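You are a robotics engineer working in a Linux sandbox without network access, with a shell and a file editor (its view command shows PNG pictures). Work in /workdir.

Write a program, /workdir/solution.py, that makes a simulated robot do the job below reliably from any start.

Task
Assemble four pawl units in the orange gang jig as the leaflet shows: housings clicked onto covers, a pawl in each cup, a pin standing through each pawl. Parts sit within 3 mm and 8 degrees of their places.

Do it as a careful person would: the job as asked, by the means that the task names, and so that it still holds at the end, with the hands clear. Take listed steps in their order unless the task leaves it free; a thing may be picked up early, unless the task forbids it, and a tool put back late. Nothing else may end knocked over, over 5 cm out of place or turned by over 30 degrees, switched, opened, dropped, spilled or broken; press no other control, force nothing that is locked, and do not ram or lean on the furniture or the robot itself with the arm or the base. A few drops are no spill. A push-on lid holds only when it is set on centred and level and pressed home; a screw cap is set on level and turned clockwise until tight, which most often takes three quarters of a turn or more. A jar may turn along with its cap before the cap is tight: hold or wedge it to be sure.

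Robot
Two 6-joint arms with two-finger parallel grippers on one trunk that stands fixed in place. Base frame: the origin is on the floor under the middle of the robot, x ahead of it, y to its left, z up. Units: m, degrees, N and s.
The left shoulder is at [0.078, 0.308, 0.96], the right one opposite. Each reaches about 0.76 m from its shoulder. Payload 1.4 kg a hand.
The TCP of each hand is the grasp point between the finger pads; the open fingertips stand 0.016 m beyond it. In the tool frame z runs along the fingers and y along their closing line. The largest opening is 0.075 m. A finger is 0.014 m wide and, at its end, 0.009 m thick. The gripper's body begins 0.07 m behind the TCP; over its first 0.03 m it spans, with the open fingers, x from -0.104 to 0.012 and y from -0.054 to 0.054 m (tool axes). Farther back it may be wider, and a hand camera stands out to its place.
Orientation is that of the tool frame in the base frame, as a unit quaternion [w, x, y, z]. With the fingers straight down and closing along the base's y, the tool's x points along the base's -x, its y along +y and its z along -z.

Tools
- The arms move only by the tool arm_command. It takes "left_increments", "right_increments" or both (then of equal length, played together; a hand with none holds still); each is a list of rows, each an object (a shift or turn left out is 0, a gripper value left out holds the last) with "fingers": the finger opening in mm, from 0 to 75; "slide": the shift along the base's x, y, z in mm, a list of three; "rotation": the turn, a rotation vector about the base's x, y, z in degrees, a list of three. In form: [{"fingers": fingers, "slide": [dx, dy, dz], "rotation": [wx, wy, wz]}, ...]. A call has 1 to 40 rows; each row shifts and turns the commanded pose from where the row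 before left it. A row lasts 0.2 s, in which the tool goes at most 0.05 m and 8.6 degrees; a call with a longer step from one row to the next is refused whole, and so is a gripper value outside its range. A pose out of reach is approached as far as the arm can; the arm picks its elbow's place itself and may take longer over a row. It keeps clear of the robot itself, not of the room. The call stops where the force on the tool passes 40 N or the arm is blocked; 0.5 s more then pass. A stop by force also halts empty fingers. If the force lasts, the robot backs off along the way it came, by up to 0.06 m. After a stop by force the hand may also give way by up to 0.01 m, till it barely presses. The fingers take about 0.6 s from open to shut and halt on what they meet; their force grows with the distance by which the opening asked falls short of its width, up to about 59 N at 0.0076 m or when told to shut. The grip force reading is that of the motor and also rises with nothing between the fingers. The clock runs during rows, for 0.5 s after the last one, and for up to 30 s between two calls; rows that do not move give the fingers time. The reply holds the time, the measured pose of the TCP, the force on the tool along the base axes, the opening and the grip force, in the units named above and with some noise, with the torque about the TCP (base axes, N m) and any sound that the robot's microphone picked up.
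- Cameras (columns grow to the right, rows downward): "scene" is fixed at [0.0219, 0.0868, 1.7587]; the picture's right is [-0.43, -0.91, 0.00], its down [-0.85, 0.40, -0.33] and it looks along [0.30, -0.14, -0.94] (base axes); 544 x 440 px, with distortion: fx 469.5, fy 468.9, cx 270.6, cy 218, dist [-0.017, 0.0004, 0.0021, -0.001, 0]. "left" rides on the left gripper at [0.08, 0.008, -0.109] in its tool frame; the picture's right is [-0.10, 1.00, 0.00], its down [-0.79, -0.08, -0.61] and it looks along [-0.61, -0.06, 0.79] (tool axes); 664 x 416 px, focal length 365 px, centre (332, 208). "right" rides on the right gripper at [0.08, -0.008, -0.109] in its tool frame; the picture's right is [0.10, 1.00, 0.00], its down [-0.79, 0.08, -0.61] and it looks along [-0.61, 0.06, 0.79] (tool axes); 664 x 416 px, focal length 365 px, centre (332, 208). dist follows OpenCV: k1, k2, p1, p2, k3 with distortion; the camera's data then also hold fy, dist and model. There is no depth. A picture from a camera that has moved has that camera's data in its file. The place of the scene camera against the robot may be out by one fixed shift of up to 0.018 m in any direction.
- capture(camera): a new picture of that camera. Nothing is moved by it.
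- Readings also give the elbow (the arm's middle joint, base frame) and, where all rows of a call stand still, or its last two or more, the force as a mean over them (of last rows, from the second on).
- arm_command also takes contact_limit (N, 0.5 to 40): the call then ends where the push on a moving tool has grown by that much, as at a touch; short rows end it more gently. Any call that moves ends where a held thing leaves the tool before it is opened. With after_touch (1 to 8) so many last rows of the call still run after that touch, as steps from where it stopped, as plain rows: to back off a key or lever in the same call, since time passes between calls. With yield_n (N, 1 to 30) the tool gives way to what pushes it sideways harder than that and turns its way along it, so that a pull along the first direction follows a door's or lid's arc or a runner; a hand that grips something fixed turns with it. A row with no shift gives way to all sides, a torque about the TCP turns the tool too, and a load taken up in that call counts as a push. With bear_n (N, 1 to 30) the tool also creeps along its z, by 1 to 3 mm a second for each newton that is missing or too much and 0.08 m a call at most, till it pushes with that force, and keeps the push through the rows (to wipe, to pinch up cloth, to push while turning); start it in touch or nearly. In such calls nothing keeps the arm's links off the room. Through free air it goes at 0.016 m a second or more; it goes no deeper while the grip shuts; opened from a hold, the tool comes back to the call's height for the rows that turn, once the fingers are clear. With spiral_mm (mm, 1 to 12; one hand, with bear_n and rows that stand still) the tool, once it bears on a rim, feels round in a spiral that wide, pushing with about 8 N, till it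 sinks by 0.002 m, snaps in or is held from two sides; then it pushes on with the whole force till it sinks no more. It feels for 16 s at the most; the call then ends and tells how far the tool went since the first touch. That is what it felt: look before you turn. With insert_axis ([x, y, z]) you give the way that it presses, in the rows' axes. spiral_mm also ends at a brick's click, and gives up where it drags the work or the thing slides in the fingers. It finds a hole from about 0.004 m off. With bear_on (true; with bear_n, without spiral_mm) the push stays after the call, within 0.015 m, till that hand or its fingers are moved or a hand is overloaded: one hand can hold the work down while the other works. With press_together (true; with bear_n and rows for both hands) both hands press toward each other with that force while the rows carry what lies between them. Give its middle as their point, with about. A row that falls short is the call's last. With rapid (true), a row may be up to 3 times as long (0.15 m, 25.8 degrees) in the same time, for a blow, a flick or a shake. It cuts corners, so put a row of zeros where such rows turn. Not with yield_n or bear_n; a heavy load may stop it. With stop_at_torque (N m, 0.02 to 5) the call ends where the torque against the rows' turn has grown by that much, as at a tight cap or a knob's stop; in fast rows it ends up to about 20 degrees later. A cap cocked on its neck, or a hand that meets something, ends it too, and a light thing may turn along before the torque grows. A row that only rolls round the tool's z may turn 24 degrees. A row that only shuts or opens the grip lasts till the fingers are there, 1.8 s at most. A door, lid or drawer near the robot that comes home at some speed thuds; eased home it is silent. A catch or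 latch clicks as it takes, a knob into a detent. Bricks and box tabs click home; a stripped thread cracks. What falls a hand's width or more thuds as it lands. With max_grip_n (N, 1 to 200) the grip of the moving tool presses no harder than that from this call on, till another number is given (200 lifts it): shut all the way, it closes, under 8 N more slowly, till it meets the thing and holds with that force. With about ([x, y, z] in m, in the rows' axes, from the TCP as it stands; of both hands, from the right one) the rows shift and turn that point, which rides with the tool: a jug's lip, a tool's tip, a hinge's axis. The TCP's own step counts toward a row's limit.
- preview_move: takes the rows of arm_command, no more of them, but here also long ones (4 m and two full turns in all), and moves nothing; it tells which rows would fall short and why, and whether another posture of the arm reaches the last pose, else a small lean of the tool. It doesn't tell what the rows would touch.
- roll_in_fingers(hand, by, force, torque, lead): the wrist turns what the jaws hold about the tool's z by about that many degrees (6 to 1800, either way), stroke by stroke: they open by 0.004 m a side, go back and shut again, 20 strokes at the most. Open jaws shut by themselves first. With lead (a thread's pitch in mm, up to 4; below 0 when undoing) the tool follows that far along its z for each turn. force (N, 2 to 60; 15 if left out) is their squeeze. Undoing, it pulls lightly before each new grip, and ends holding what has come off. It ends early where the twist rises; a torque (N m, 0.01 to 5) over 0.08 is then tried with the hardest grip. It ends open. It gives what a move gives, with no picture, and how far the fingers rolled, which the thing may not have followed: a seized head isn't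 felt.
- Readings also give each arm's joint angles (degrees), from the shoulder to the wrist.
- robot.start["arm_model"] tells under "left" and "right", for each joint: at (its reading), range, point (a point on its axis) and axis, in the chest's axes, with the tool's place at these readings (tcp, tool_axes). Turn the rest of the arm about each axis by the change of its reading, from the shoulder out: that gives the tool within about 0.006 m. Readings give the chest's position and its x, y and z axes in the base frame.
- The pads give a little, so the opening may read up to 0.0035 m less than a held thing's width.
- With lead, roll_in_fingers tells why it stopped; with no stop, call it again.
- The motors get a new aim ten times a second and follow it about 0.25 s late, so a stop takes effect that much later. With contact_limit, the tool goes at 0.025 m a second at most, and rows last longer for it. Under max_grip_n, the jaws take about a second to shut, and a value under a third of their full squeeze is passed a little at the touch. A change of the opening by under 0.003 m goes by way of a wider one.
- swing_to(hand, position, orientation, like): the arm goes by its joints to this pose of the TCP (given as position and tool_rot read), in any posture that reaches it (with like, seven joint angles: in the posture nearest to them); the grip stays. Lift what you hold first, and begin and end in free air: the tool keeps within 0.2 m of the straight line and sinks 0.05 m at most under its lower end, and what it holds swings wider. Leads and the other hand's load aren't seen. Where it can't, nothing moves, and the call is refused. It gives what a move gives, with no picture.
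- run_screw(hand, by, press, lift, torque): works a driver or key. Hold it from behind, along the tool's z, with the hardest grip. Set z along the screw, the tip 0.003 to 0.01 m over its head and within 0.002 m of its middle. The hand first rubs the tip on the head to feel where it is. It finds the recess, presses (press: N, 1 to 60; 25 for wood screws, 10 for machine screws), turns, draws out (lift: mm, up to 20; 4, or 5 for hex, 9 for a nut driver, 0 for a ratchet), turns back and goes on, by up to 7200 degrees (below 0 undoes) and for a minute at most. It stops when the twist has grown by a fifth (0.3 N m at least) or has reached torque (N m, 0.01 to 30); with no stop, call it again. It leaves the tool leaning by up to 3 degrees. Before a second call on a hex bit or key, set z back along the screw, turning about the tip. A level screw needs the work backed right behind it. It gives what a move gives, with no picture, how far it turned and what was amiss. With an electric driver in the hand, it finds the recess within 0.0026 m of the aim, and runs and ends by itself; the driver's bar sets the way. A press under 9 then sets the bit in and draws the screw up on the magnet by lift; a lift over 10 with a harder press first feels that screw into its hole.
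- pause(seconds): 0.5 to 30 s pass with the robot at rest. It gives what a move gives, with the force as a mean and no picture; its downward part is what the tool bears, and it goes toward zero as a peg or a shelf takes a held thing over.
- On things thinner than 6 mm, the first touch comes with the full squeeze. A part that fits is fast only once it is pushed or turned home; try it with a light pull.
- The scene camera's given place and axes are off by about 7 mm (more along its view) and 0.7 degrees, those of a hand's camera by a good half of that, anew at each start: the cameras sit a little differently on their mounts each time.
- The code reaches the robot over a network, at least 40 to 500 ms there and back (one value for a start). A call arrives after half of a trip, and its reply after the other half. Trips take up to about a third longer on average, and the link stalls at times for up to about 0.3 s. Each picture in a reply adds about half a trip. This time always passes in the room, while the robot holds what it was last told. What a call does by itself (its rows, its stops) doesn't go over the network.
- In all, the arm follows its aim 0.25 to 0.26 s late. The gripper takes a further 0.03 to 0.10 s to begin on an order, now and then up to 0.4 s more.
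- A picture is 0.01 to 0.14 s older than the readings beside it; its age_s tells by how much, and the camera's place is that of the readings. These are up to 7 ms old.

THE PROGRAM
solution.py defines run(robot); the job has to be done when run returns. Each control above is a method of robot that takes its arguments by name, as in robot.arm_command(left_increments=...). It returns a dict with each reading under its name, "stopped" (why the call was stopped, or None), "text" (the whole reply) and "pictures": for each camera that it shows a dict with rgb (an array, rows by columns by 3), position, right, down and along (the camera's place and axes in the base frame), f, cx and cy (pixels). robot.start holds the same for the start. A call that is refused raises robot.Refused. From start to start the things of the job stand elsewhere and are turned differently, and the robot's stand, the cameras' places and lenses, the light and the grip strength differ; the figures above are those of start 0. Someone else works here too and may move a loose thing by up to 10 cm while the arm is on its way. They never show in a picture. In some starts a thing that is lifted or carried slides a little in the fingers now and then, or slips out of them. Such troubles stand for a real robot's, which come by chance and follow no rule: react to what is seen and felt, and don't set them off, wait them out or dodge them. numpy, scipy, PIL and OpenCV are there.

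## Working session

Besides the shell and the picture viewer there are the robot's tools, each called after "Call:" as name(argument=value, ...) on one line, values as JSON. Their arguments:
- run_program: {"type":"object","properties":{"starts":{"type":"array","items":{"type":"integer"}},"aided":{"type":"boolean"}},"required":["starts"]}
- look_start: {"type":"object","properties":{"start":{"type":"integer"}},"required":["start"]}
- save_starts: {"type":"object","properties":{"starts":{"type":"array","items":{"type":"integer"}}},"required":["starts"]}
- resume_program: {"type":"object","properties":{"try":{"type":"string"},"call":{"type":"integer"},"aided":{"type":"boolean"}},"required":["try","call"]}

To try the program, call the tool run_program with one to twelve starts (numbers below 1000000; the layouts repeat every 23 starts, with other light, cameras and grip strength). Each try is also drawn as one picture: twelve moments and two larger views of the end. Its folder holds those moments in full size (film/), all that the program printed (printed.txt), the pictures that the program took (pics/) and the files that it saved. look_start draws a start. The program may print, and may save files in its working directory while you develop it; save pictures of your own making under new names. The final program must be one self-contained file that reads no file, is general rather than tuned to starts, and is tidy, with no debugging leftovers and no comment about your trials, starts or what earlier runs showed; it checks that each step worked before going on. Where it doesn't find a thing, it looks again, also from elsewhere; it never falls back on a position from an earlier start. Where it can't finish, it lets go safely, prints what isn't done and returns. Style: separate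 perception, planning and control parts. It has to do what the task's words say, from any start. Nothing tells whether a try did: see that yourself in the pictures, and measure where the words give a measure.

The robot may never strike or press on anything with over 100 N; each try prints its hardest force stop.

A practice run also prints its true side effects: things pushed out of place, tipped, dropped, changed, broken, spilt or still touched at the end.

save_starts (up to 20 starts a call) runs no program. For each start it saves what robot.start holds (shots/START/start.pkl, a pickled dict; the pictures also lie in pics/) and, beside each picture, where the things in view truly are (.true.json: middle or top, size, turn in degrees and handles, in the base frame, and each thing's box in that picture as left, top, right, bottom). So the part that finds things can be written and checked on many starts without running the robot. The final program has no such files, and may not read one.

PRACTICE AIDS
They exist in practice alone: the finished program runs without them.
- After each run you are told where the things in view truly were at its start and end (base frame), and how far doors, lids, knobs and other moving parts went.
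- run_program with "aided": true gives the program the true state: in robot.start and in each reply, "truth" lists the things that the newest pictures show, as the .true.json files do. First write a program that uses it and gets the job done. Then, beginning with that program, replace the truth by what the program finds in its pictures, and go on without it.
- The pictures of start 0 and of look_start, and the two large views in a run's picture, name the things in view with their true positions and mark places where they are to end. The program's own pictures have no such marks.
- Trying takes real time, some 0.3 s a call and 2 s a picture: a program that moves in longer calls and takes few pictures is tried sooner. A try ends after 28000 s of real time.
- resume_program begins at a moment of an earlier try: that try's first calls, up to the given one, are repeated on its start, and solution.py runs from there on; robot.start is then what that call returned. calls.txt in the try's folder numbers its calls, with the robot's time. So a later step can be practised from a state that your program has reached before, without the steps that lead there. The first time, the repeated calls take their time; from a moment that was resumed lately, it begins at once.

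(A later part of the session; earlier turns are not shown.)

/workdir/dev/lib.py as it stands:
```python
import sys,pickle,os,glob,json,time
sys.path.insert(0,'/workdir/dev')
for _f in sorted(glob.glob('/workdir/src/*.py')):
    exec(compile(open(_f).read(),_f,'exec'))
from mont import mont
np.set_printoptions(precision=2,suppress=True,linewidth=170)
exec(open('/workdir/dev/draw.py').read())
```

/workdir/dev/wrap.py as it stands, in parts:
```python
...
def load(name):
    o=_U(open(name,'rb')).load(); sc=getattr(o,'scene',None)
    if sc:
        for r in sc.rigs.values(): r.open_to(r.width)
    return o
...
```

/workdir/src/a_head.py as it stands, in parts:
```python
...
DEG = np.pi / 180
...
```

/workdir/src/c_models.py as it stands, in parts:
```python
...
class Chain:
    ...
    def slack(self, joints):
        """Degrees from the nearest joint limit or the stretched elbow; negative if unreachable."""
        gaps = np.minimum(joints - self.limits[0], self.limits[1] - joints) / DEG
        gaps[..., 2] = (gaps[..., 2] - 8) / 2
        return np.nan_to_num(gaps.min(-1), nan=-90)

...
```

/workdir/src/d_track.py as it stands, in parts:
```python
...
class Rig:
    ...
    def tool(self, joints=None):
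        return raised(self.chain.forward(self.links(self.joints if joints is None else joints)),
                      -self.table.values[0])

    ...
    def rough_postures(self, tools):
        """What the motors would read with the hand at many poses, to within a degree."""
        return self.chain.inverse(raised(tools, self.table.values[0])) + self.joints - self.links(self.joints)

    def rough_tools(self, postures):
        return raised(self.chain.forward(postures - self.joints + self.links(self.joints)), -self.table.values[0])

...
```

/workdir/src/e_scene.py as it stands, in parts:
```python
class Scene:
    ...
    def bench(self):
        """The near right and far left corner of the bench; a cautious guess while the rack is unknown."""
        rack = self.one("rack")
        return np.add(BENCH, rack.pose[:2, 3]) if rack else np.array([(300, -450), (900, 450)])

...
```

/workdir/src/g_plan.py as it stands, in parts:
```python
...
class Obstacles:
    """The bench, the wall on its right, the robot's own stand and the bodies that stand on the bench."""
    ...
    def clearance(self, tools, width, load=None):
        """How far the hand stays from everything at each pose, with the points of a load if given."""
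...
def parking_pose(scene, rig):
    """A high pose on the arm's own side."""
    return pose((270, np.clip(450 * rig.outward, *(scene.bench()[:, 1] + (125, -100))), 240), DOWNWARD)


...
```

```bash
cd /workdir; cat src/k_job.py dev/hooks.py dev/wrap.py dev/x4.py tmp/ld.py; cat mk.sh lg.sh ed.py
```

```text
class Job:
    """Builds the units in the leaflet's order: all covers, all housings, all pawls, all pins."""

    # How high over its seat a part is lined up, how exactly, and how near to the seat it must then come down.
    ENTRIES = {"cover": (24, 1.4, 2.5), "housing": (17, 1.2, 4), "pawl": (9.5, 0.7, 1.8)}
    # How far a part may end from its seat: sideways and in height (mm), in tilt and in yaw (degrees).
    TOLERANCES = {"cover": (2.6, 1.8, 4, 6.5), "housing": (2.6, 1.5, 4, 6.5), "pawl": (2.7, 1.6, 7, 5),
                  "pin": (2.7, 2.6, 9, 360)}

    def __init__(self, robot):
        self.lookout = Lookout(robot)
        self.scene, self.handler = self.lookout.scene, Handler(self.lookout)
        self.units, self.shunned = [{} for _ in STATIONS], []

    def seat(self, kind, station):
        jig = self.scene.one("jig").pose
        if kind in ("cover", "housing"):
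            return jig @ flat_pose(*STATIONS[station], SEATS[kind])
        housing = self.units[station]["housing"].pose
        return housing @ flat_pose(*CUP, SEATS[kind], yaw_of(inv(housing) @ jig) / 2)

    def faults(self, part, station):
        """Which of a part's tolerances it is out of at a station."""
        offset = inv(self.seat(part.kind, station)) @ part.pose
        errors = np.hypot(*offset[:2, 3]), offset[2, 3], tilt_of(offset), yaw_of(offset)
        return np.abs(errors) > self.TOLERANCES[part.kind]

    def open_stations(self, kind):
        """The stations that are ready for a part of this kind."""
        return [station for station, unit in enumerate(self.units) if set(unit) == set(PARTS[:PARTS.index(kind)])]

    def crooked_stations(self):
        """The stations whose pawl sits well, but is turned wrongly."""
        return [station for station, unit in enumerate(self.units)
                if "pawl" in unit and self.faults(unit["pawl"], station)[3]]

    def loose(self, kind):
        return [part for part in self.scene.all(kind) if part.loose]

    def goals(self, part):
        """The ways to leave a part at a free station: (station, pose from the seat), pose and cost of each."""
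        ways = [(np.eye(4), 0)]
        if part.kind == "pawl":
            ways = [(pose(drop * UP), (drop / 2.5) ** 2) for drop in (1, 1.8, 2.6, 3.4, 4.2)]
        elif part.kind == "pin":
            ways = [(flat_pose(0, 0, 0, yaw), 0) for yaw in range(0, 360, 15)]
        others = [other for other in self.loose(part.kind) if other is not part]
        rows = [((station, way), self.seat(part.kind, station) @ way, cost)
                for station in self.open_stations(part.kind) for way, cost in ways
                if all(apart(other.pose, self.seat(part.kind, station))[0] > 30 for other in others)]
        return [np.array([row[k] for row in rows], object if k == 0 else float) for k in range(3)]

    def fetch(self, kind):
        """Takes up a loose part and returns the arm and the planned move, or else shoves a pawl."""
        jig = self.scene.one("jig")
        parts = sorted(self.loose(kind), key=lambda part: (part.middle[2] < 30, tilt_of(part.pose) > 12,
                                                           np.linalg.norm(part.middle - jig.middle)))
        for part in parts:
            _, places, costs = self.goals(part)
            if kind == "pawl" and tilt_of(part.pose) > TOPPLED and self.shove(part):
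                return None
            move = len(places) and plan_move(self.scene, part, places, costs, self.shunned)
            if move:
                self.shunned.append((move.side, part.pose @ move.grasp))
                return self.handler.pick(part, move, lambda rig: not move.direct or plan_release(
                    self.scene, rig, places, costs) is not None), move
        if kind == "pawl" and any(self.shove(part, swerves=range(0, 360, 30), depth=5.5) for part in parts):
            return None
        raise Trouble("no %s can be picked up" % kind)

    def shove(self, pawl, **how):
        stroke = plan_shove(self.scene, pawl, self.shunned, **how)
        if stroke:
            self.shunned.append((stroke.side, stroke.start))
            self.handler.shove(pawl, stroke)
        return bool(stroke)

    def set_down(self, arm, place=None):
        """Leaves the load at a place on the way, or at any spare place."""
        part = arm.rig.held
        if place is None or plan_release(self.scene, arm.rig, place[None], 0) is None:
            places = spare_places(self.scene, part)
            index = plan_release(self.scene, arm.rig, places, np.linalg.norm(places[:, :3, 3] - arm.rig.tool()[:3, 3], axis=1) / 100)
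            if index is None:
                raise Trouble("there is no place to leave the %s" % part.kind)
            place = places[index]
        self.handler.lower(arm, lambda: place, *((13, 0.8, 3) if part.kind == "pin" else (6, 2.5, 4)), tries=3)
        self.handler.release(arm)
        if part.kind == "pawl":
            self.lookout.lose(part)
        else:
            arm.look()

    def insert(self, arm, station, way):
        """Brings the load into its seat; returns whether it got there."""
        kind, unit, snaps = arm.rig.held.kind, self.units[station], arm.snaps

        def place():
            return self.seat(kind, station) @ way

        if kind == "pin":
            return self.handler.thread(arm, place, unit["pawl"], unit["housing"])
        entry, across, play = self.ENTRIES[kind]
        for _ in range(3):
            if not self.handler.lower(arm, place, entry - way[2, 3], across, play, list(unit.values())[-1:]):
                return False
            if kind == "housing":
                self.handler.press(arm)
            if kind != "housing" or arm.snaps > snaps:
                return True
            self.handler.lift(arm, entry)
            self.handler.watch(arm, unit.values(), 1)
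        return False

    def deliver(self, arm, move):
        part = arm.rig.held
        labels, places, costs = self.goals(part)
        index = plan_release(self.scene, arm.rig, places, costs) if move.direct else None
        if index is None:
            return self.set_down(arm, None if move.direct else move.goal)
        station, way = labels[index]
        if not self.insert(arm, station, way):
            raise Trouble("a %s did not go into its place" % part.kind)
        self.handler.release(arm)
        self.accept(self.examine(part, station, arm), station)

    def examine(self, part, station, arm):
        """Finds a part anew at the station where an arm has just left it, in pictures from several sides."""
        kind, frame, unit = part.kind, part.pose, self.units[station]
        self.scene.forget(part)
        unit.pop(kind, None)
        views = [self.handler.watch(arm, [body for body in unit.values() if not body.buried], 1)]
        seat = self.seat(kind, station)
        for group in dropped_poses(kind, frame, seat):
            if part.small:
                count = 1 if kind == "pawl" and len(views) == 1 else 2
                views += self.lookout.close_views(seat[:3, 3] + 12 * UP, 165, count, len(views))
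            noise = spread(0.7, (2, 2, 6)) if part.small else spread(1.5, 3)
            found = self.scene.adopt(views, [(kind, guess, noise) for guess in group],
                                     *((0.68, 40) if kind == "pin" else (0.55, 60)))
            if found:
                return found
        self.lookout.leads[kind].append(seat[:3, 3])
        raise Trouble("the %s is not seen where it was left" % kind)

    def accept(self, part, station):
        """Counts a part as fitted if it sits well; a pawl may still have to be turned."""
        if self.faults(part, station)[:3 if part.small else 4].any():
            raise Trouble("a %s does not sit well" % part.kind)
        self.units[station][part.kind], part.loose = part, False
        if part.kind == "housing":
            self.units[station]["cover"].buried = True

    def twist(self, station):
        """Turns a pawl right in its cup."""
        def righted(frame):
            return frame @ flat_pose(0, 0, 0, -yaw_of(inv(self.seat("pawl", station)) @ frame))

        pawl = self.units[station]["pawl"]
        start = raised(pawl.pose, 1)
        move = Router(self.scene, pawl, start, [righted(start)], 0, (), self.shunned).first_move()
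        if not move:
            raise Trouble("a pawl cannot be turned in its cup")
        self.shunned.append((move.side, start @ move.grasp))
        arm = self.handler.grip(pawl, move)
        try:
            arm.move(tool_for(arm.rig, righted(load_pose(arm.rig))), touching=True)
        finally:
            self.handler.release(arm)
        self.accept(self.examine(pawl, station, arm), station)

    def recover(self):
        """Frees both hands: a part that has slipped out is given up for lost, one that is still held is set down."""
        for arm in self.lookout.arms.values():
            rig, part = arm.rig, arm.rig.held
            if part:
                arm.command([{}] * 4)
            if part and rig.width < arm.gripped - 2.5:
                self.scene.let_go(rig, 1, 3)
                self.lookout.lose(part)
            if not rig.held and rig.tool()[2, 3] < 100:
                arm.fingers(min(75, rig.width + 6))
            if rig.tool()[2, 3] < 100:
                self.handler.lift(arm, 40)
            if rig.held:
                self.handler.watch(arm, force=2)
                self.set_down(arm)

    def advance(self, kind):
        """Takes one step toward a part of this kind at each station; returns whether there was one to take."""
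        crooked = self.crooked_stations()
        if crooked:
            self.twist(crooked[0])
        elif self.open_stations(kind):
            self.lookout.check_doubts()
            for other in PARTS[:max(2, PARTS.index(kind) + 1)]:
                self.lookout.search(other, widely=other == kind and not self.loose(kind))
            fetched = self.fetch(kind)
            if fetched:
                self.deliver(*fetched)
        else:
            return False
        return True

    def repeat(self, step, tries):
        """Repeats a step for as long as it returns true or runs into trouble, but so many times at most."""
        for _ in range(tries):
            try:
                if not step():
                    return
            except Trouble as trouble:
                print("Trouble: %s." % trouble)
                if step != self.recover:
                    self.repeat(self.recover, 3)

    def report(self):
        for station, unit in enumerate(self.units):
            missing = [kind for kind in PARTS if kind not in unit]
            if missing:
                print("Not done: station %d lacks its %s." % (station + 1, ", ".join(missing)))
        for station in self.crooked_stations():
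            print("Not done: the pawl at station %d is turned wrongly." % (station + 1))

    def run(self):
        self.repeat(self.lookout.survey, 3)
        if not self.lookout.lacks("jig", "strip", "rack"):
            for kind in PARTS:
                self.repeat(functools.partial(self.advance, kind), 24)
        for arm in self.lookout.arms.values():
            self.repeat(arm.park, 3)
        self.report()


def run(robot):
    Job(robot).run()
SAVE=True
def tru(name,near):
    c=[t for t in _N['truth'] or [] if name in t['name']]
    if c:
        t=min(c,key=lambda t:np.linalg.norm(np.array(t['centre'])*1000-(0,0,740)-near)); log('   TRUE',t['name'],np.array(t['centre'])*1000-(0,0,740),t['yaw'],t['tilt'],np.array(t['foot_top_z'])*1000-740)
def hook(cls,name,after,before=None):
    f=getattr(cls,name)
    def g(*a,**k):
        b=before(*a,**k) if before else None
        r=f(*a,**k)
        if after: after(b,r,*a,**k)
        return r
    setattr(cls,name,g)
def fmt(x): return f"{x[:3,3].round(1)} yaw {yaw_of(x):.1f} tilt {float(tilt_of(x)):.1f}"
hook(Arm,'creep',lambda b,r,s,tool,pt,*a:log('creep',r,'n',_N['calls']-b[0],'from',b[1].round(1),'to',(apply(s.rig.tool(),pt)-apply(tool,pt)).round(1)),lambda s,tool,pt,*a:(_N['calls'],apply(s.rig.tool(),pt)-apply(tool,pt)))
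def _inh(arm,mv): return (to_twist(inv(mv.grasp)@inv(arm.rig.held.pose)@arm.rig.hand.pose)*[1,1,1,57.3,57.3,57.3]).round(1)
hook(Handler,'grip',lambda b,arm,s,part,mv,*a:log('GRIPPED w',round(arm.rig.width,1),_inh(arm,mv)),
     lambda s,part,mv,*a:log('GRIP',part.kind,fmt(part.pose),mv.side,mv.direct,'w',round(mv.width),'tip',apply(mv.grasp,FINGERTIP*UP).round(1),'goal',fmt(mv.goal),'lean',round(180-float(tilt_of(part.pose@mv.grasp))),round(180-float(tilt_of(mv.goal@mv.grasp)))))
hook(Handler,'pick',lambda b,arm,s,part,mv,*a:log('PICKED',part.kind,'w',round(arm.rig.width,1),'inhand',_inh(arm,mv)))
hook(Handler,'sink',lambda b,r,s,arm,place,*a:log('DOWN',fmt(inv(place)@load_pose(arm.rig)),'inhand',foot_of(arm.rig).round(1),'w',round(arm.rig.width,1)))
hook(Handler,'shove',None,lambda s,p,st:log('SHOVE',fmt(p.pose),st.side,st.edge,'lean',round(180-float(tilt_of(st.start))),(st.end-st.start)[:3,3]))
hook(Lookout,'lose',None,lambda s,p:log('LOSE',p.kind,p.middle))
hook(Lookout,'search_around',lambda b,r,s,k,pl:log('SEARCHED',k,pl.round(),[fmt(p.pose) for p in s.scene.all(k) if p not in b]),lambda s,k,pl:s.scene.all(k))
hook(Lookout,'survey',lambda b,r,s:(log('SURVEYED'),show(s.scene)))
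def _ex(b,part,s,p0,st,*a):
    v=s.scene.views[-1]; log('EXAMINED',part.kind,st,fmt(inv(s.seat(part.kind,st))@part.pose),np.round(v.scores.get(part,(0,0)),2),s.faults(part,st)*1); tru(part.kind,part.middle)
    os.makedirs('ov',exist_ok=True); cv2.imwrite(f'ov/{_N["calls"]:04d}.jpg',overlay(s.scene,v)[:660],[1,88])
hook(Job,'examine',_ex)
hook(Job,'advance',None,lambda s,k:dump(s,f'ck{_N["calls"]}.pkl') if k in('pawl','pin') or _N['calls']<60 else 0)
hook(Arm,'fingers',lambda b,r,s,w,**k:log('fingers',round(w,1),round(s.rig.width,1),'jitter',(apply(s.rig.tool(),20*UP)-b).round(1)),lambda s,w,**k:apply(s.rig.tool(),20*UP))
hook(Handler,'press',lambda b,r,s,arm:log('PRESSED',arm.snaps-b),lambda s,arm:arm.snaps)
_ad=Scene.adopt
def _adopt(s,views,guesses,*a):
    r=_ad(s,views,guesses,*a)
    if guesses and guesses[0][0] in('pin','pawl'): log('adopt',guesses[0][0],len(views),len(guesses),r and (fmt(r.pose),np.round(views[-1].scores[r],2)))
    return r
Scene.adopt=_adopt
hook(Trouble,'__init__',None,lambda s,*a:log('TROUBLE',*a))

# ---- development wrapper ----
import pickle,time,os,traceback,copyreg
np.set_printoptions(precision=2,suppress=True,linewidth=200)
_log=open('log.txt','w')
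_N={'calls':0,'pics':0,'t':0.0,'truth':None,'robot':None}
def log(*a): print(f"[{_N['calls']} {_N['t']:.0f}s]",*a,file=_log,flush=True)
class Spy:
    def __init__(s,r): _N['robot']=r; s.start=r.start; s.Refused=r.Refused
    def __getstate__(s): return {}
    def __setstate__(s,d):
        r=_N['robot']
        if r: s.start=r.start; s.Refused=r.Refused
    def __getattr__(s,k):
        if k.startswith('__'): raise AttributeError(k)
        f=getattr(_N['robot'],k)
        def g(**kw):
            r=f(**kw); _N['calls']+=1; _N['t']=r.get('time',_N['t']); _N.setdefault('last',{}).update(r)
            if r.get('truth'): _N['truth']=r['truth']
            if k!='capture':
                t=r['text']
                if r['stopped'] or any(w in t.lower() for w in('click','thud','short','sound','heard','crack')) or 'bear_n' in kw: log('TEXT',r['stopped'],'|',' / '.join(l for l in t.split('\n') if not l.startswith(('left_','right_','chest','time'))))
            return r
        return g
_obs=Scene.observe
def _observe(s,side,pic):
    t=time.process_time(); rig=s.rigs[side]; pre=rig.camera(); v=_obs(s,side,pic); _N['pics']+=1; n=_N['calls']
    log('look',side,f'{time.process_time()-t:.1f}s','shift',np.round(apart(pre,v.pose),2),' '.join(f'{b.kind[:3]}{x[0]:.2f}/{x[1]:.0f}' for b,x in v.scores.items() if x[1]))
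    if SAVE:
        os.makedirs('ov',exist_ok=True); cv2.imwrite(f'ov/{n:04d}.jpg',overlay(s,v)[:660],[1,88])
    return v
Scene.observe=_observe
_mv=Arm.move
def _move(s,tool,*a,**k):
    p0=s.rig.tool()[:3,3]; r=_mv(s,tool,*a,**k); T=s.rig.tool()
    log('move',s.side[0],tool[:3,3].round(1),'by',round(float(np.linalg.norm(p0-tool[:3,3])),1),'err',(T-tool)[:3,3],'rot',rotvec(T@inv(tool))/DEG,'F',r[s.side+'_wrist_force'],'w',round(s.rig.width,1))
    return r
Arm.move=_move
View.__getstate__=lambda s:{**vars(s),'images':{},'rgb':s.rgb.astype(np.uint8)}
View.__setstate__=lambda s,d:vars(s).update({**d,'rgb':d['rgb'].astype(np.float32)})
Body.__getstate__=lambda s:{k:v for k,v in vars(s).items() if k!='shape'}
def _bs(s,d): vars(s).update(d); s.shape=shape_of(d['kind'])
Body.__setstate__=_bs
class _P(pickle.Pickler):
    def persistent_id(s,o):
        if isinstance(o,type) and globals().get(o.__name__) is o and o.__module__==Scene.__module__: return o.__name__
    def reducer_override(s,o):
        if type(o).__module__==Scene.__module__ and not isinstance(o,(type,tuple,BaseException)) and not callable(o):
            return copyreg._reconstructor,(type(o),object,None),o.__getstate__()
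        return NotImplemented
class _U(pickle.Unpickler):
    def persistent_load(s,n): return globals()[n]
def dump(o,name):
    with open(name,'wb') as f: _P(f).dump(o)
def load(name):
    o=_U(open(name,'rb')).load(); sc=getattr(o,'scene',None)
    if sc:
        for r in sc.rigs.values(): r.open_to(r.width)
    return o
def show(sc):
    for b in sc.bodies: log(' ',b.kind,b.middle.round(1),'z0',round(b.pose[2,3],2),'yaw',round(np.degrees(np.arctan2(b.pose[1,0],b.pose[0,0])),1),'tilt',round(float(tilt_of(b.pose)),1),b.carrier or '')
def run(robot):
    J=Job(Spy(robot))
    try: J.run()
    except Exception: traceback.print_exc()
    show(J.scene); dump(J,'state.pkl')
exec(open('/workdir/dev/lib.py').read())
import os; os.chdir('/workdir/tmp')
exec(open('/workdir/dev/wrap.py').read())
SAVE=False
def grow(sc):
    for r in sc.rigs.values():
        if r.bloom.size<len(CUES):
            old=r.bloom.values; sc.belief.drop(r.bloom); r.bloom=Values(np.r_[old,np.zeros(len(CUES)-len(old))]); sc.belief.tie(r.bloom,0.3**2*np.eye(len(CUES)))
#!/bin/bash
# mk.sh [experiment]: build solution.py; with an experiment file, add the development wrapper
cd /workdir; cat src/*.py > solution.py
if [ -n "$1" ]; then cat dev/draw.py dev/wrap.py dev/hooks.py "$@" >> solution.py; fi
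python3 -m py_compile solution.py && wc -l solution.py
#!/bin/bash
# lg.sh RUN FROM TO : log lines by call number
awk -v a=$2 -v b=${3:-99999} '{n=substr($1,2)+0; if(n>=a&&n<=b) print}' runs/$1*/log.txt | sed -E 's/ +/ /g; s/\[ /[/g' | cut -c1-${W:-200}
def sub(f,a,b):
    f='/workdir/src/'+[x for x in __import__('os').listdir('/workdir/src') if x.startswith(f)][0]
    s=open(f).read(); assert s.count(a)==1,(f,s.count(a),a); open(f,'w').write(s.replace(a,b))
def between(f,a,b,new):
    f='/workdir/src/'+[x for x in __import__('os').listdir('/workdir/src') if x.startswith(f)][0]
    s=open(f).read(); assert s.count(a)==1,(f,s.count(a),a); i=s.index(a); j=s.index(b,i+len(a)) if b else len(s); open(f,'w').write(s[:i]+new+s[j:])
```

```bash
cd /workdir; ls runs | tail -8; ls runs/026_start51* | head -30; W=170 ./lg.sh 026_start51 0 | uniq | head -80
```

```text
022_start12
023_start12
024_start12
025_start12
026_start35
026_start46
026_start47
026_start51
calls.txt
ck27.pkl
film
film.png
log.txt
ov
pics
printed.txt
solution.py
state.pkl
[1 0s] look left 0.1s shift [5.24 0.26] han0.74/681
[2 0s] look right 0.1s shift [5.24 0.21] han0.91/688
[3 17s] move r [270. -325. 240.] by 139.0 err [-0.21 2.49 1.42] rot [0.15 -0.03 -0.24] F [0.4, -1.0, 0.0] w 74.9
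[4 18s] move l [298.9 382.6 207.5] by 91.9 err [-0.11 0.81 -1.18] rot [-0.08 -0.1 -0.02] F [0.1, 0.6, 1.0] w 75.1
[5 18s] look left 0.3s shift [1.51 1.35] han0.90/681 hou0.73/615 hou0.79/342 hou0.81/579
[6 26s] move l [298.6 62.8 207.4] by 320.3 err [-2.59 -0.49 0.89] rot [-0.48 0.24 -0.03] F [-1.5, 1.1, -0.4] w 75.1
[7 26s] look left 0.2s shift [2.69 0.84] han0.91/673 hou0.82/657 cov0.85/201
[8 34s] move l [403.1 122.9 197.1] by 125.3 err [1.4 1.01 0.18] rot [0.26 -0.05 -0. ] F [-1.6, 0.9, 0.2] w 75.1
[9 34s] look left 0.3s shift [0.64 0.22] han0.91/673 hou0.79/438 jig0.85/2101 cov0.86/60 cov0.84/204
[10 41s] move l [423.1 382.9 197. ] by 260.5 err [2.26 1.25 -2.16] rot [0.44 0.34 0.11] F [1.7, 0.0, -0.6] w 75.1
[11 41s] look left 0.3s shift [0.47 0.2 ] han0.90/681 hou0.95/108 hou0.76/465 hou0.91/129 jig0.93/243 str0.87/375 hou0.69/669
[12 43s] move l [470.9 337.7 269.3] by 98.9 err [0.61 -0.33 4.96] rot [-0.28 -0.56 -0.02] F [-1.7, 0.2, -1.3] w 75.1
[13 43s] look left 0.3s shift [1.03 0.15] han0.91/678 hou0.81/471 jig0.92/225 cov0.82/33 str0.88/501 hou0.93/75
[14 46s] move l [479.3 116.4 269.3] by 220.7 err [-2.56 -0.02 -2.15] rot [0.05 0.24 0.04] F [-1.7, 0.6, -1.8] w 75.1
[15 46s] look left 0.4s shift [0.62 0.2 ] han0.91/681 jig0.88/654 cov0.87/141 cov0.88/282 rac0.88/528 str0.85/288
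[15 46s] TROUBLE no clear way was found
[16 46s] look left 0.3s shift [0.17 0.02] han0.91/681 jig0.88/654 cov0.85/141 cov0.85/282 rac0.88/525 str0.85/282
[17 46s] look right 0.4s shift [2.86 0.31] han0.90/688 cov0.93/315 jig0.91/1026 cov0.93/300 cov0.91/243 rac0.96/150
[18 52s] move l [471. 337.7 269.4] by 220.2 err [-0.22 1.22 -0.23] rot [-0.16 0.43 -0.02] F [3.1, -0.1, 0.7] w 75.1
[19 52s] look left 0.4s shift [0.41 0.07] han0.91/681 hou0.79/501 jig0.89/291 cov0.85/33 str0.86/498 hou0.92/105
[20 55s] move l [479.4 116.4 269.4] by 223.0 err [-0.42 -1.94 -3.42] rot [0.33 0.12 0.22] F [-2.5, 1.2, -1.2] w 75.1
[21 55s] look left 0.4s shift [0.56 0.08] han0.92/681 jig0.88/633 cov0.90/141 cov0.90/285 rac0.89/537 str0.88/264
[21 55s] TROUBLE no clear way was found
[22 55s] look left 0.4s shift [0.15 0.02] han0.92/681 jig0.88/630 cov0.88/141 cov0.89/285 rac0.90/537 str0.88/264
[23 55s] look right 0.4s shift [0.2 0.02] han0.90/684 cov0.93/315 jig0.90/1029 cov0.93/300 cov0.87/243 rac0.97/150
[24 60s] move l [471. 337.7 269.4] by 223.8 err [0.1 0.35 2.11] rot [-0.12 -0.36 -0.21] F [2.5, 0.0, 1.3] w 75.1
[25 60s] look left 0.4s shift [0.22 0.08] han0.90/681 hou0.78/474 jig0.90/270 cov0.81/36 str0.89/492 hou0.95/81
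[26 64s] move l [479.4 116.4 269.4] by 221.8 err [-0.54 0.5 -2.21] rot [0.18 0.28 -0.03] F [-2.8, 1.0, -1.5] w 75.1
[27 64s] look left 0.5s shift [0.4 0.11] han0.91/681 jig0.87/636 cov0.89/144 cov0.86/282 rac0.90/525 str0.88/267
[27 64s] TROUBLE no clear way was found
[27 64s] GRIP cover [386.2 -141.4 0. ] yaw 121.7 tilt 0.0 right True w 58 tip [1.6 0. 11.2] goal [386.4 70.7 17.6] yaw -0.2 tilt 0.1 lean 16 16
[27 64s] TROUBLE no clear way was found
[27 64s] GRIP cover [386.2 -141.4 0. ] yaw 121.7 tilt 0.0 right True w 58 tip [2.6 0. 11.6] goal [386.4 70.7 17.6] yaw -0.2 tilt 0.1 lean 32 32
[27 64s] TROUBLE no clear way was found
[27 64s] GRIP cover [386.2 -141.4 0. ] yaw 121.7 tilt 0.0 right True w 58 tip [1.6 0. 11.2] goal [386.4 70.7 17.6] yaw -0.2 tilt 0.1 lean 16 16
[27 64s] TROUBLE no clear way was found
[27 64s] GRIP cover [386.2 -141.4 0. ] yaw 121.7 tilt 0.0 right True w 58 tip [2.6 0. 11.6] goal [386.4 70.7 17.6] yaw -0.2 tilt 0.1 lean 32 32
[27 64s] TROUBLE no clear way was found
[27 64s] GRIP cover [386.2 -141.4 0. ] yaw 121.7 tilt 0.0 right True w 58 tip [1.6 0. 11.2] goal [386.4 70.7 17.6] yaw -0.2 tilt 0.1 lean 16 16
[27 64s] TROUBLE no clear way was found
[27 64s] GRIP cover [386.2 -141.4 0. ] yaw 121.7 tilt 0.0 right True w 58 tip [2.6 0. 11.6] goal [386.4 70.7 17.6] yaw -0.2 tilt 0.1 lean 32 32
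[27 64s] TROUBLE no clear way was found
[27 64s] GRIP cover [386.2 -141.4 0. ] yaw 121.7 tilt 0.0 right True w 58 tip [1.6 0. 11.2] goal [386.4 70.7 17.6] yaw -0.2 tilt 0.1 lean 16 16
[27 64s] TROUBLE no clear way was found
[27 64s] GRIP cover [386.2 -141.4 0. ] yaw 121.7 tilt 0.0 right True w 58 tip [2.6 0. 11.6] goal [386.4 70.7 17.6] yaw -0.2 tilt 0.1 lean 32 32
[27 64s] TROUBLE no clear way was found
[27 64s] GRIP cover [386.2 -141.4 0. ] yaw 121.7 tilt 0.0 right True w 58 tip [1.6 0. 11.2] goal [386.4 70.7 17.6] yaw -0.2 tilt 0.1 lean 16 16
[27 64s] TROUBLE no clear way was found
[27 64s] GRIP cover [386.2 -141.4 0. ] yaw 121.7 tilt 0.0 right True w 58 tip [2.6 0. 11.6] goal [386.4 70.7 17.6] yaw -0.2 tilt 0.1 lean 32 32
[27 64s] TROUBLE no clear way was found
[27 64s] GRIP cover [386.2 -141.4 0. ] yaw 121.7 tilt 0.0 right True w 58 tip [1.6 0. 11.2] goal [386.4 70.7 17.6] yaw -0.2 tilt 0.1 lean 16 16
[27 64s] TROUBLE no clear way was found
[27 64s] GRIP cover [386.2 -141.4 0. ] yaw 121.7 tilt 0.0 right True w 58 tip [2.6 0. 11.6] goal [386.4 70.7 17.6] yaw -0.2 tilt 0.1 lean 32 32
[27 64s] TROUBLE no clear way was found
[27 64s] GRIP cover [386.2 -141.4 0. ] yaw 121.7 tilt 0.0 right True w 58 tip [1.6 0. 11.2] goal [386.4 70.7 17.6] yaw -0.2 tilt 0.1 lean 16 16
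[27 64s] TROUBLE no clear way was found
[27 64s] GRIP cover [386.2 -141.4 0. ] yaw 121.7 tilt 0.0 right True w 58 tip [2.6 0. 11.6] goal [386.4 70.7 17.6] yaw -0.2 tilt 0.1 lean 32 32
[27 64s] TROUBLE no clear way was found
[27 64s] GRIP cover [386.2 -141.4 0. ] yaw 121.7 tilt 0.0 right True w 58 tip [1.6 0. 11.2] goal [386.4 70.7 17.6] yaw -0.2 tilt 0.1 lean 16 16
[27 64s] TROUBLE no clear way was found
[27 64s] GRIP cover [386.2 -141.4 0. ] yaw 121.7 tilt 0.0 right True w 58 tip [2.6 0. 11.6] goal [386.4 70.7 17.6] yaw -0.2 tilt 0.1 lean 32 32
[27 64s] TROUBLE no clear way was found
[27 64s] GRIP cover [386.2 -141.4 0. ] yaw 121.7 tilt 0.0 right True w 58 tip [1.6 0. 11.2] goal [386.4 70.7 17.6] yaw -0.2 tilt 0.1 lean 16 16
[27 64s] TROUBLE no clear way was found
[27 64s] GRIP cover [386.2 -141.4 0. ] yaw 121.7 tilt 0.0 right True w 58 tip [2.6 0. 11.6] goal [386.4 70.7 17.6] yaw -0.2 tilt 0.1 lean 32 32
[27 64s] TROUBLE no clear way was found
[27 64s] GRIP cover [386.2 -141.4 0. ] yaw 121.7 tilt 0.0 right True w 58 tip [1.6 0. 11.2] goal [386.4 70.7 17.6] yaw -0.2 tilt 0.1 lean 16 16
[27 64s] TROUBLE no clear way was found
[27 64s] GRIP cover [386.2 -141.4 0. ] yaw 121.7 tilt 0.0 right True w 58 tip [2.6 0. 11.6] goal [386.4 70.7 17.6] yaw -0.2 tilt 0.1 lean 32 32
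[27 64s] TROUBLE no clear way was found
[27 64s] GRIP cover [386.2 -141.4 0. ] yaw 121.7 tilt 0.0 right True w 58 tip [1.6 0. 11.2] goal [386.4 70.7 17.6] yaw -0.2 tilt 0.1 lean 16 16
[27 64s] TROUBLE no clear way was found
[27 64s] GRIP cover [386.2 -141.4 0. ] yaw 121.7 tilt 0.0 right True w 58 tip [2.6 0. 11.6] goal [386.4 70.7 17.6] yaw -0.2 tilt 0.1 lean 32 32
[27 64s] TROUBLE no clear way was found
[27 64s] GRIP cover [386.2 -141.4 0. ] yaw 121.7 tilt 0.0 right True w 58 tip [1.6 0. 11.2] goal [386.4 70.7 17.6] yaw -0.2 tilt 0.1 lean 16 16
[27 64s] TROUBLE no clear way was found
[27 64s] GRIP cover [386.2 -141.4 0. ] yaw 121.7 tilt 0.0 right True w 58 tip [2.6 0. 11.6] goal [386.4 70.7 17.6] yaw -0.2 tilt 0.1 lean 32 32
[27 64s] TROUBLE no clear way was found
[27 64s] housing [369.7 241.9 17.2] z0 0.04 yaw -11.9 tilt 0.0 
[27 64s] housing [583.8 414.1 17.2] z0 -0.01 yaw -162.7 tilt 0.1 
```

```bash
cd /workdir; W=170 ./lg.sh 026_start51 27 | tail -14; cat > tmp/t1.py <<'EOF'
exec(open('/workdir/tmp/ld.py').read())
J=load('/workdir/runs/026_start51/state.pkl'); sc=J.scene
rig=sc.rigs['left']; print(rig.chain.limits/DEG, rig.joints/DEG, rig.chain.points, rig.chain.axes)
goal=parking_pose(sc,rig); print(goal)
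ob=Obstacles(sc)
print(ob.clearance(np.array([rig.tool(),goal]),rig.width))
ps=rig.rough_postures(np.array([rig.tool(),goal])); print(ps/DEG, rig.chain.slack(ps))
path=rig.rough_tools(ps[0]+np.linspace(0,1,13)[:,None]*(ps[1]-ps[0])); print(np.c_[path[:,:3,3],ob.clearance(path,rig.width)])
print(sc.bench())
EOF
python3 tmp/t1.py
```

```text
[27 64s] TROUBLE no clear way was found
[27 64s] TROUBLE no clear way was found
[27 64s] TROUBLE no clear way was found
[27 64s] housing [369.7 241.9 17.2] z0 0.04 yaw -11.9 tilt 0.0 
[27 64s] housing [583.8 414.1 17.2] z0 -0.01 yaw -162.7 tilt 0.1 
[27 64s] housing [402.8 437.3 17.2] z0 0.05 yaw -40.8 tilt 0.0 
[27 64s] cover [386.9 -267. 15. ] z0 0.06 yaw -158.2 tilt 0.0 
[27 64s] jig [438.2 20.5 25.4] z0 0.05 yaw -0.2 tilt 0.1 
[27 64s] cover [382.2 -134.9 15. ] z0 0.03 yaw 121.7 tilt 0.0 
[27 64s] cover [503.4 -256.3 15. ] z0 0.03 yaw 125.0 tilt 0.1 
[27 64s] cover [580.6 -52.1 15. ] z0 0.02 yaw 90.1 tilt 0.0 
[27 64s] rack [591.5 -199.5 8.4] z0 -0.03 yaw -0.2 tilt 0.1 
[27 64s] strip [594.1 239.9 9.9] z0 -0.09 yaw -0.2 tilt 0.1 
[27 64s] housing [499.9 241.5 17.1] z0 -0.04 yaw -5.6 tilt 0.0 
[[-148.  -88.    2.  -88.    2. -118.]
 [ 173.  118.  175.   88.  178.  118.]] [23.36 36.36 49.98 73.61 91.57  9.85] [[  60.   300.   919.2]
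 [  76.9  310.7  960.1]
 [  95.5  322.6 1223.2]
 [ 308.   458.3 1215. ]
 [ 341.6  479.8 1141.2]
 [ 308.2  458.9 1105.7]] [[ 0.    0.   -1.  ]
 [-0.54  0.84  0.  ]
 [-0.54  0.84  0.  ]
 [-0.54  0.84  0.  ]
 [ 0.84  0.54  0.  ]
 [ 0.   -0.01  1.  ]]
[[ -1.   0.   0. 270.]
 [  0.   1.   0. 450.]
 [  0.   0.  -1. 240.]
 [  0.   0.   0.   1.]]
[ 14.15 106.61]
[[ 23.36  36.35  50.    73.6   91.57   9.86]
 [-31.15   4.67  99.95  74.74  88.47 -29.18]] [14.4  13.26]
[[479.04 116.71 267.25  14.14]
 [478.5  157.14 266.87  12.5 ]
 [473.92 196.4  266.21  10.37]
 [465.52 234.06 265.25   8.91]
 [453.53 269.75 263.96  17.61]
 [438.26 303.1  262.34  33.11]
 [420.02 333.79 260.35  42.17]
 [399.19 361.54 257.99  47.78]
 [376.13 386.14 255.23  69.56]
 [351.26 407.4  252.07  93.36]
 [325.   425.17 248.48 118.8 ]
 [297.77 439.38 244.46 128.94]
 [270.   450.   240.   106.61]]
[[ 291.55 -549.53]
 [1001.55  550.47]]
```

```bash
cd /workdir; grep -n "TROUBLE" runs/026_start35/log.txt | cut -c1-120 | uniq -f3 | head -30; grep -n "TROUBLE" runs/026_start47/log.txt | cut -c1-120 | uniq -f3 | head -30;  grep -n "TROUBLE" runs/026_start46/log.txt | cut -c1-120 | uniq -f3 | head -30
```

```text
356:[338 657s] TROUBLE the fingers did not get hold of a pawl
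850:[1132 1882s] TROUBLE no clear way was found
851:[1133 1884s] TROUBLE a pose is out of reach
855:[1135 1888s] TROUBLE no clear way was found
856:[1136 1892s] TROUBLE a pose is out of reach
860:[1138 1895s] TROUBLE no clear way was found
861:[1139 1898s] TROUBLE a pose is out of reach
865:[1141 1902s] TROUBLE no clear way was found
866:[1142 1909s] TROUBLE a pose is out of reach
870:[1144 1912s] TROUBLE no clear way was found
871:[1145 1918s] TROUBLE a pose is out of reach
875:[1147 1921s] TROUBLE no clear way was found
876:[1148 1927s] TROUBLE a pose is out of reach
880:[1150 1930s] TROUBLE no clear way was found
881:[1151 1936s] TROUBLE a pose is out of reach
885:[1153 1939s] TROUBLE no clear way was found
886:[1154 1944s] TROUBLE a pose is out of reach
890:[1156 1947s] TROUBLE no clear way was found
891:[1157 1952s] TROUBLE a pose is out of reach
895:[1159 1955s] TROUBLE no clear way was found
896:[1160 1960s] TROUBLE a pose is out of reach
900:[1162 1963s] TROUBLE no clear way was found
901:[1163 1967s] TROUBLE a pose is out of reach
905:[1165 1970s] TROUBLE no clear way was found
906:[1166 1975s] TROUBLE a pose is out of reach
910:[1168 1978s] TROUBLE no clear way was found
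911:[1169 1983s] TROUBLE a pose is out of reach
915:[1171 1987s] TROUBLE no clear way was found
916:[1172 1991s] TROUBLE a pose is out of reach
920:[1174 1994s] TROUBLE no clear way was found
421:[410 722s] TROUBLE a pawl is not where it was
552:[541 974s] TROUBLE no clear way was found
596:[546 1020s] TROUBLE a pin is not where it was
598:[547 1022s] TROUBLE a pose is out of reach
611:[554 1032s] TROUBLE a pin is not where it was
658:[622 1118s] TROUBLE no pin can be picked up
435:[470 910s] TROUBLE a pawl is not where it was
464:[494 973s] TROUBLE there is no place to leave the pawl
```

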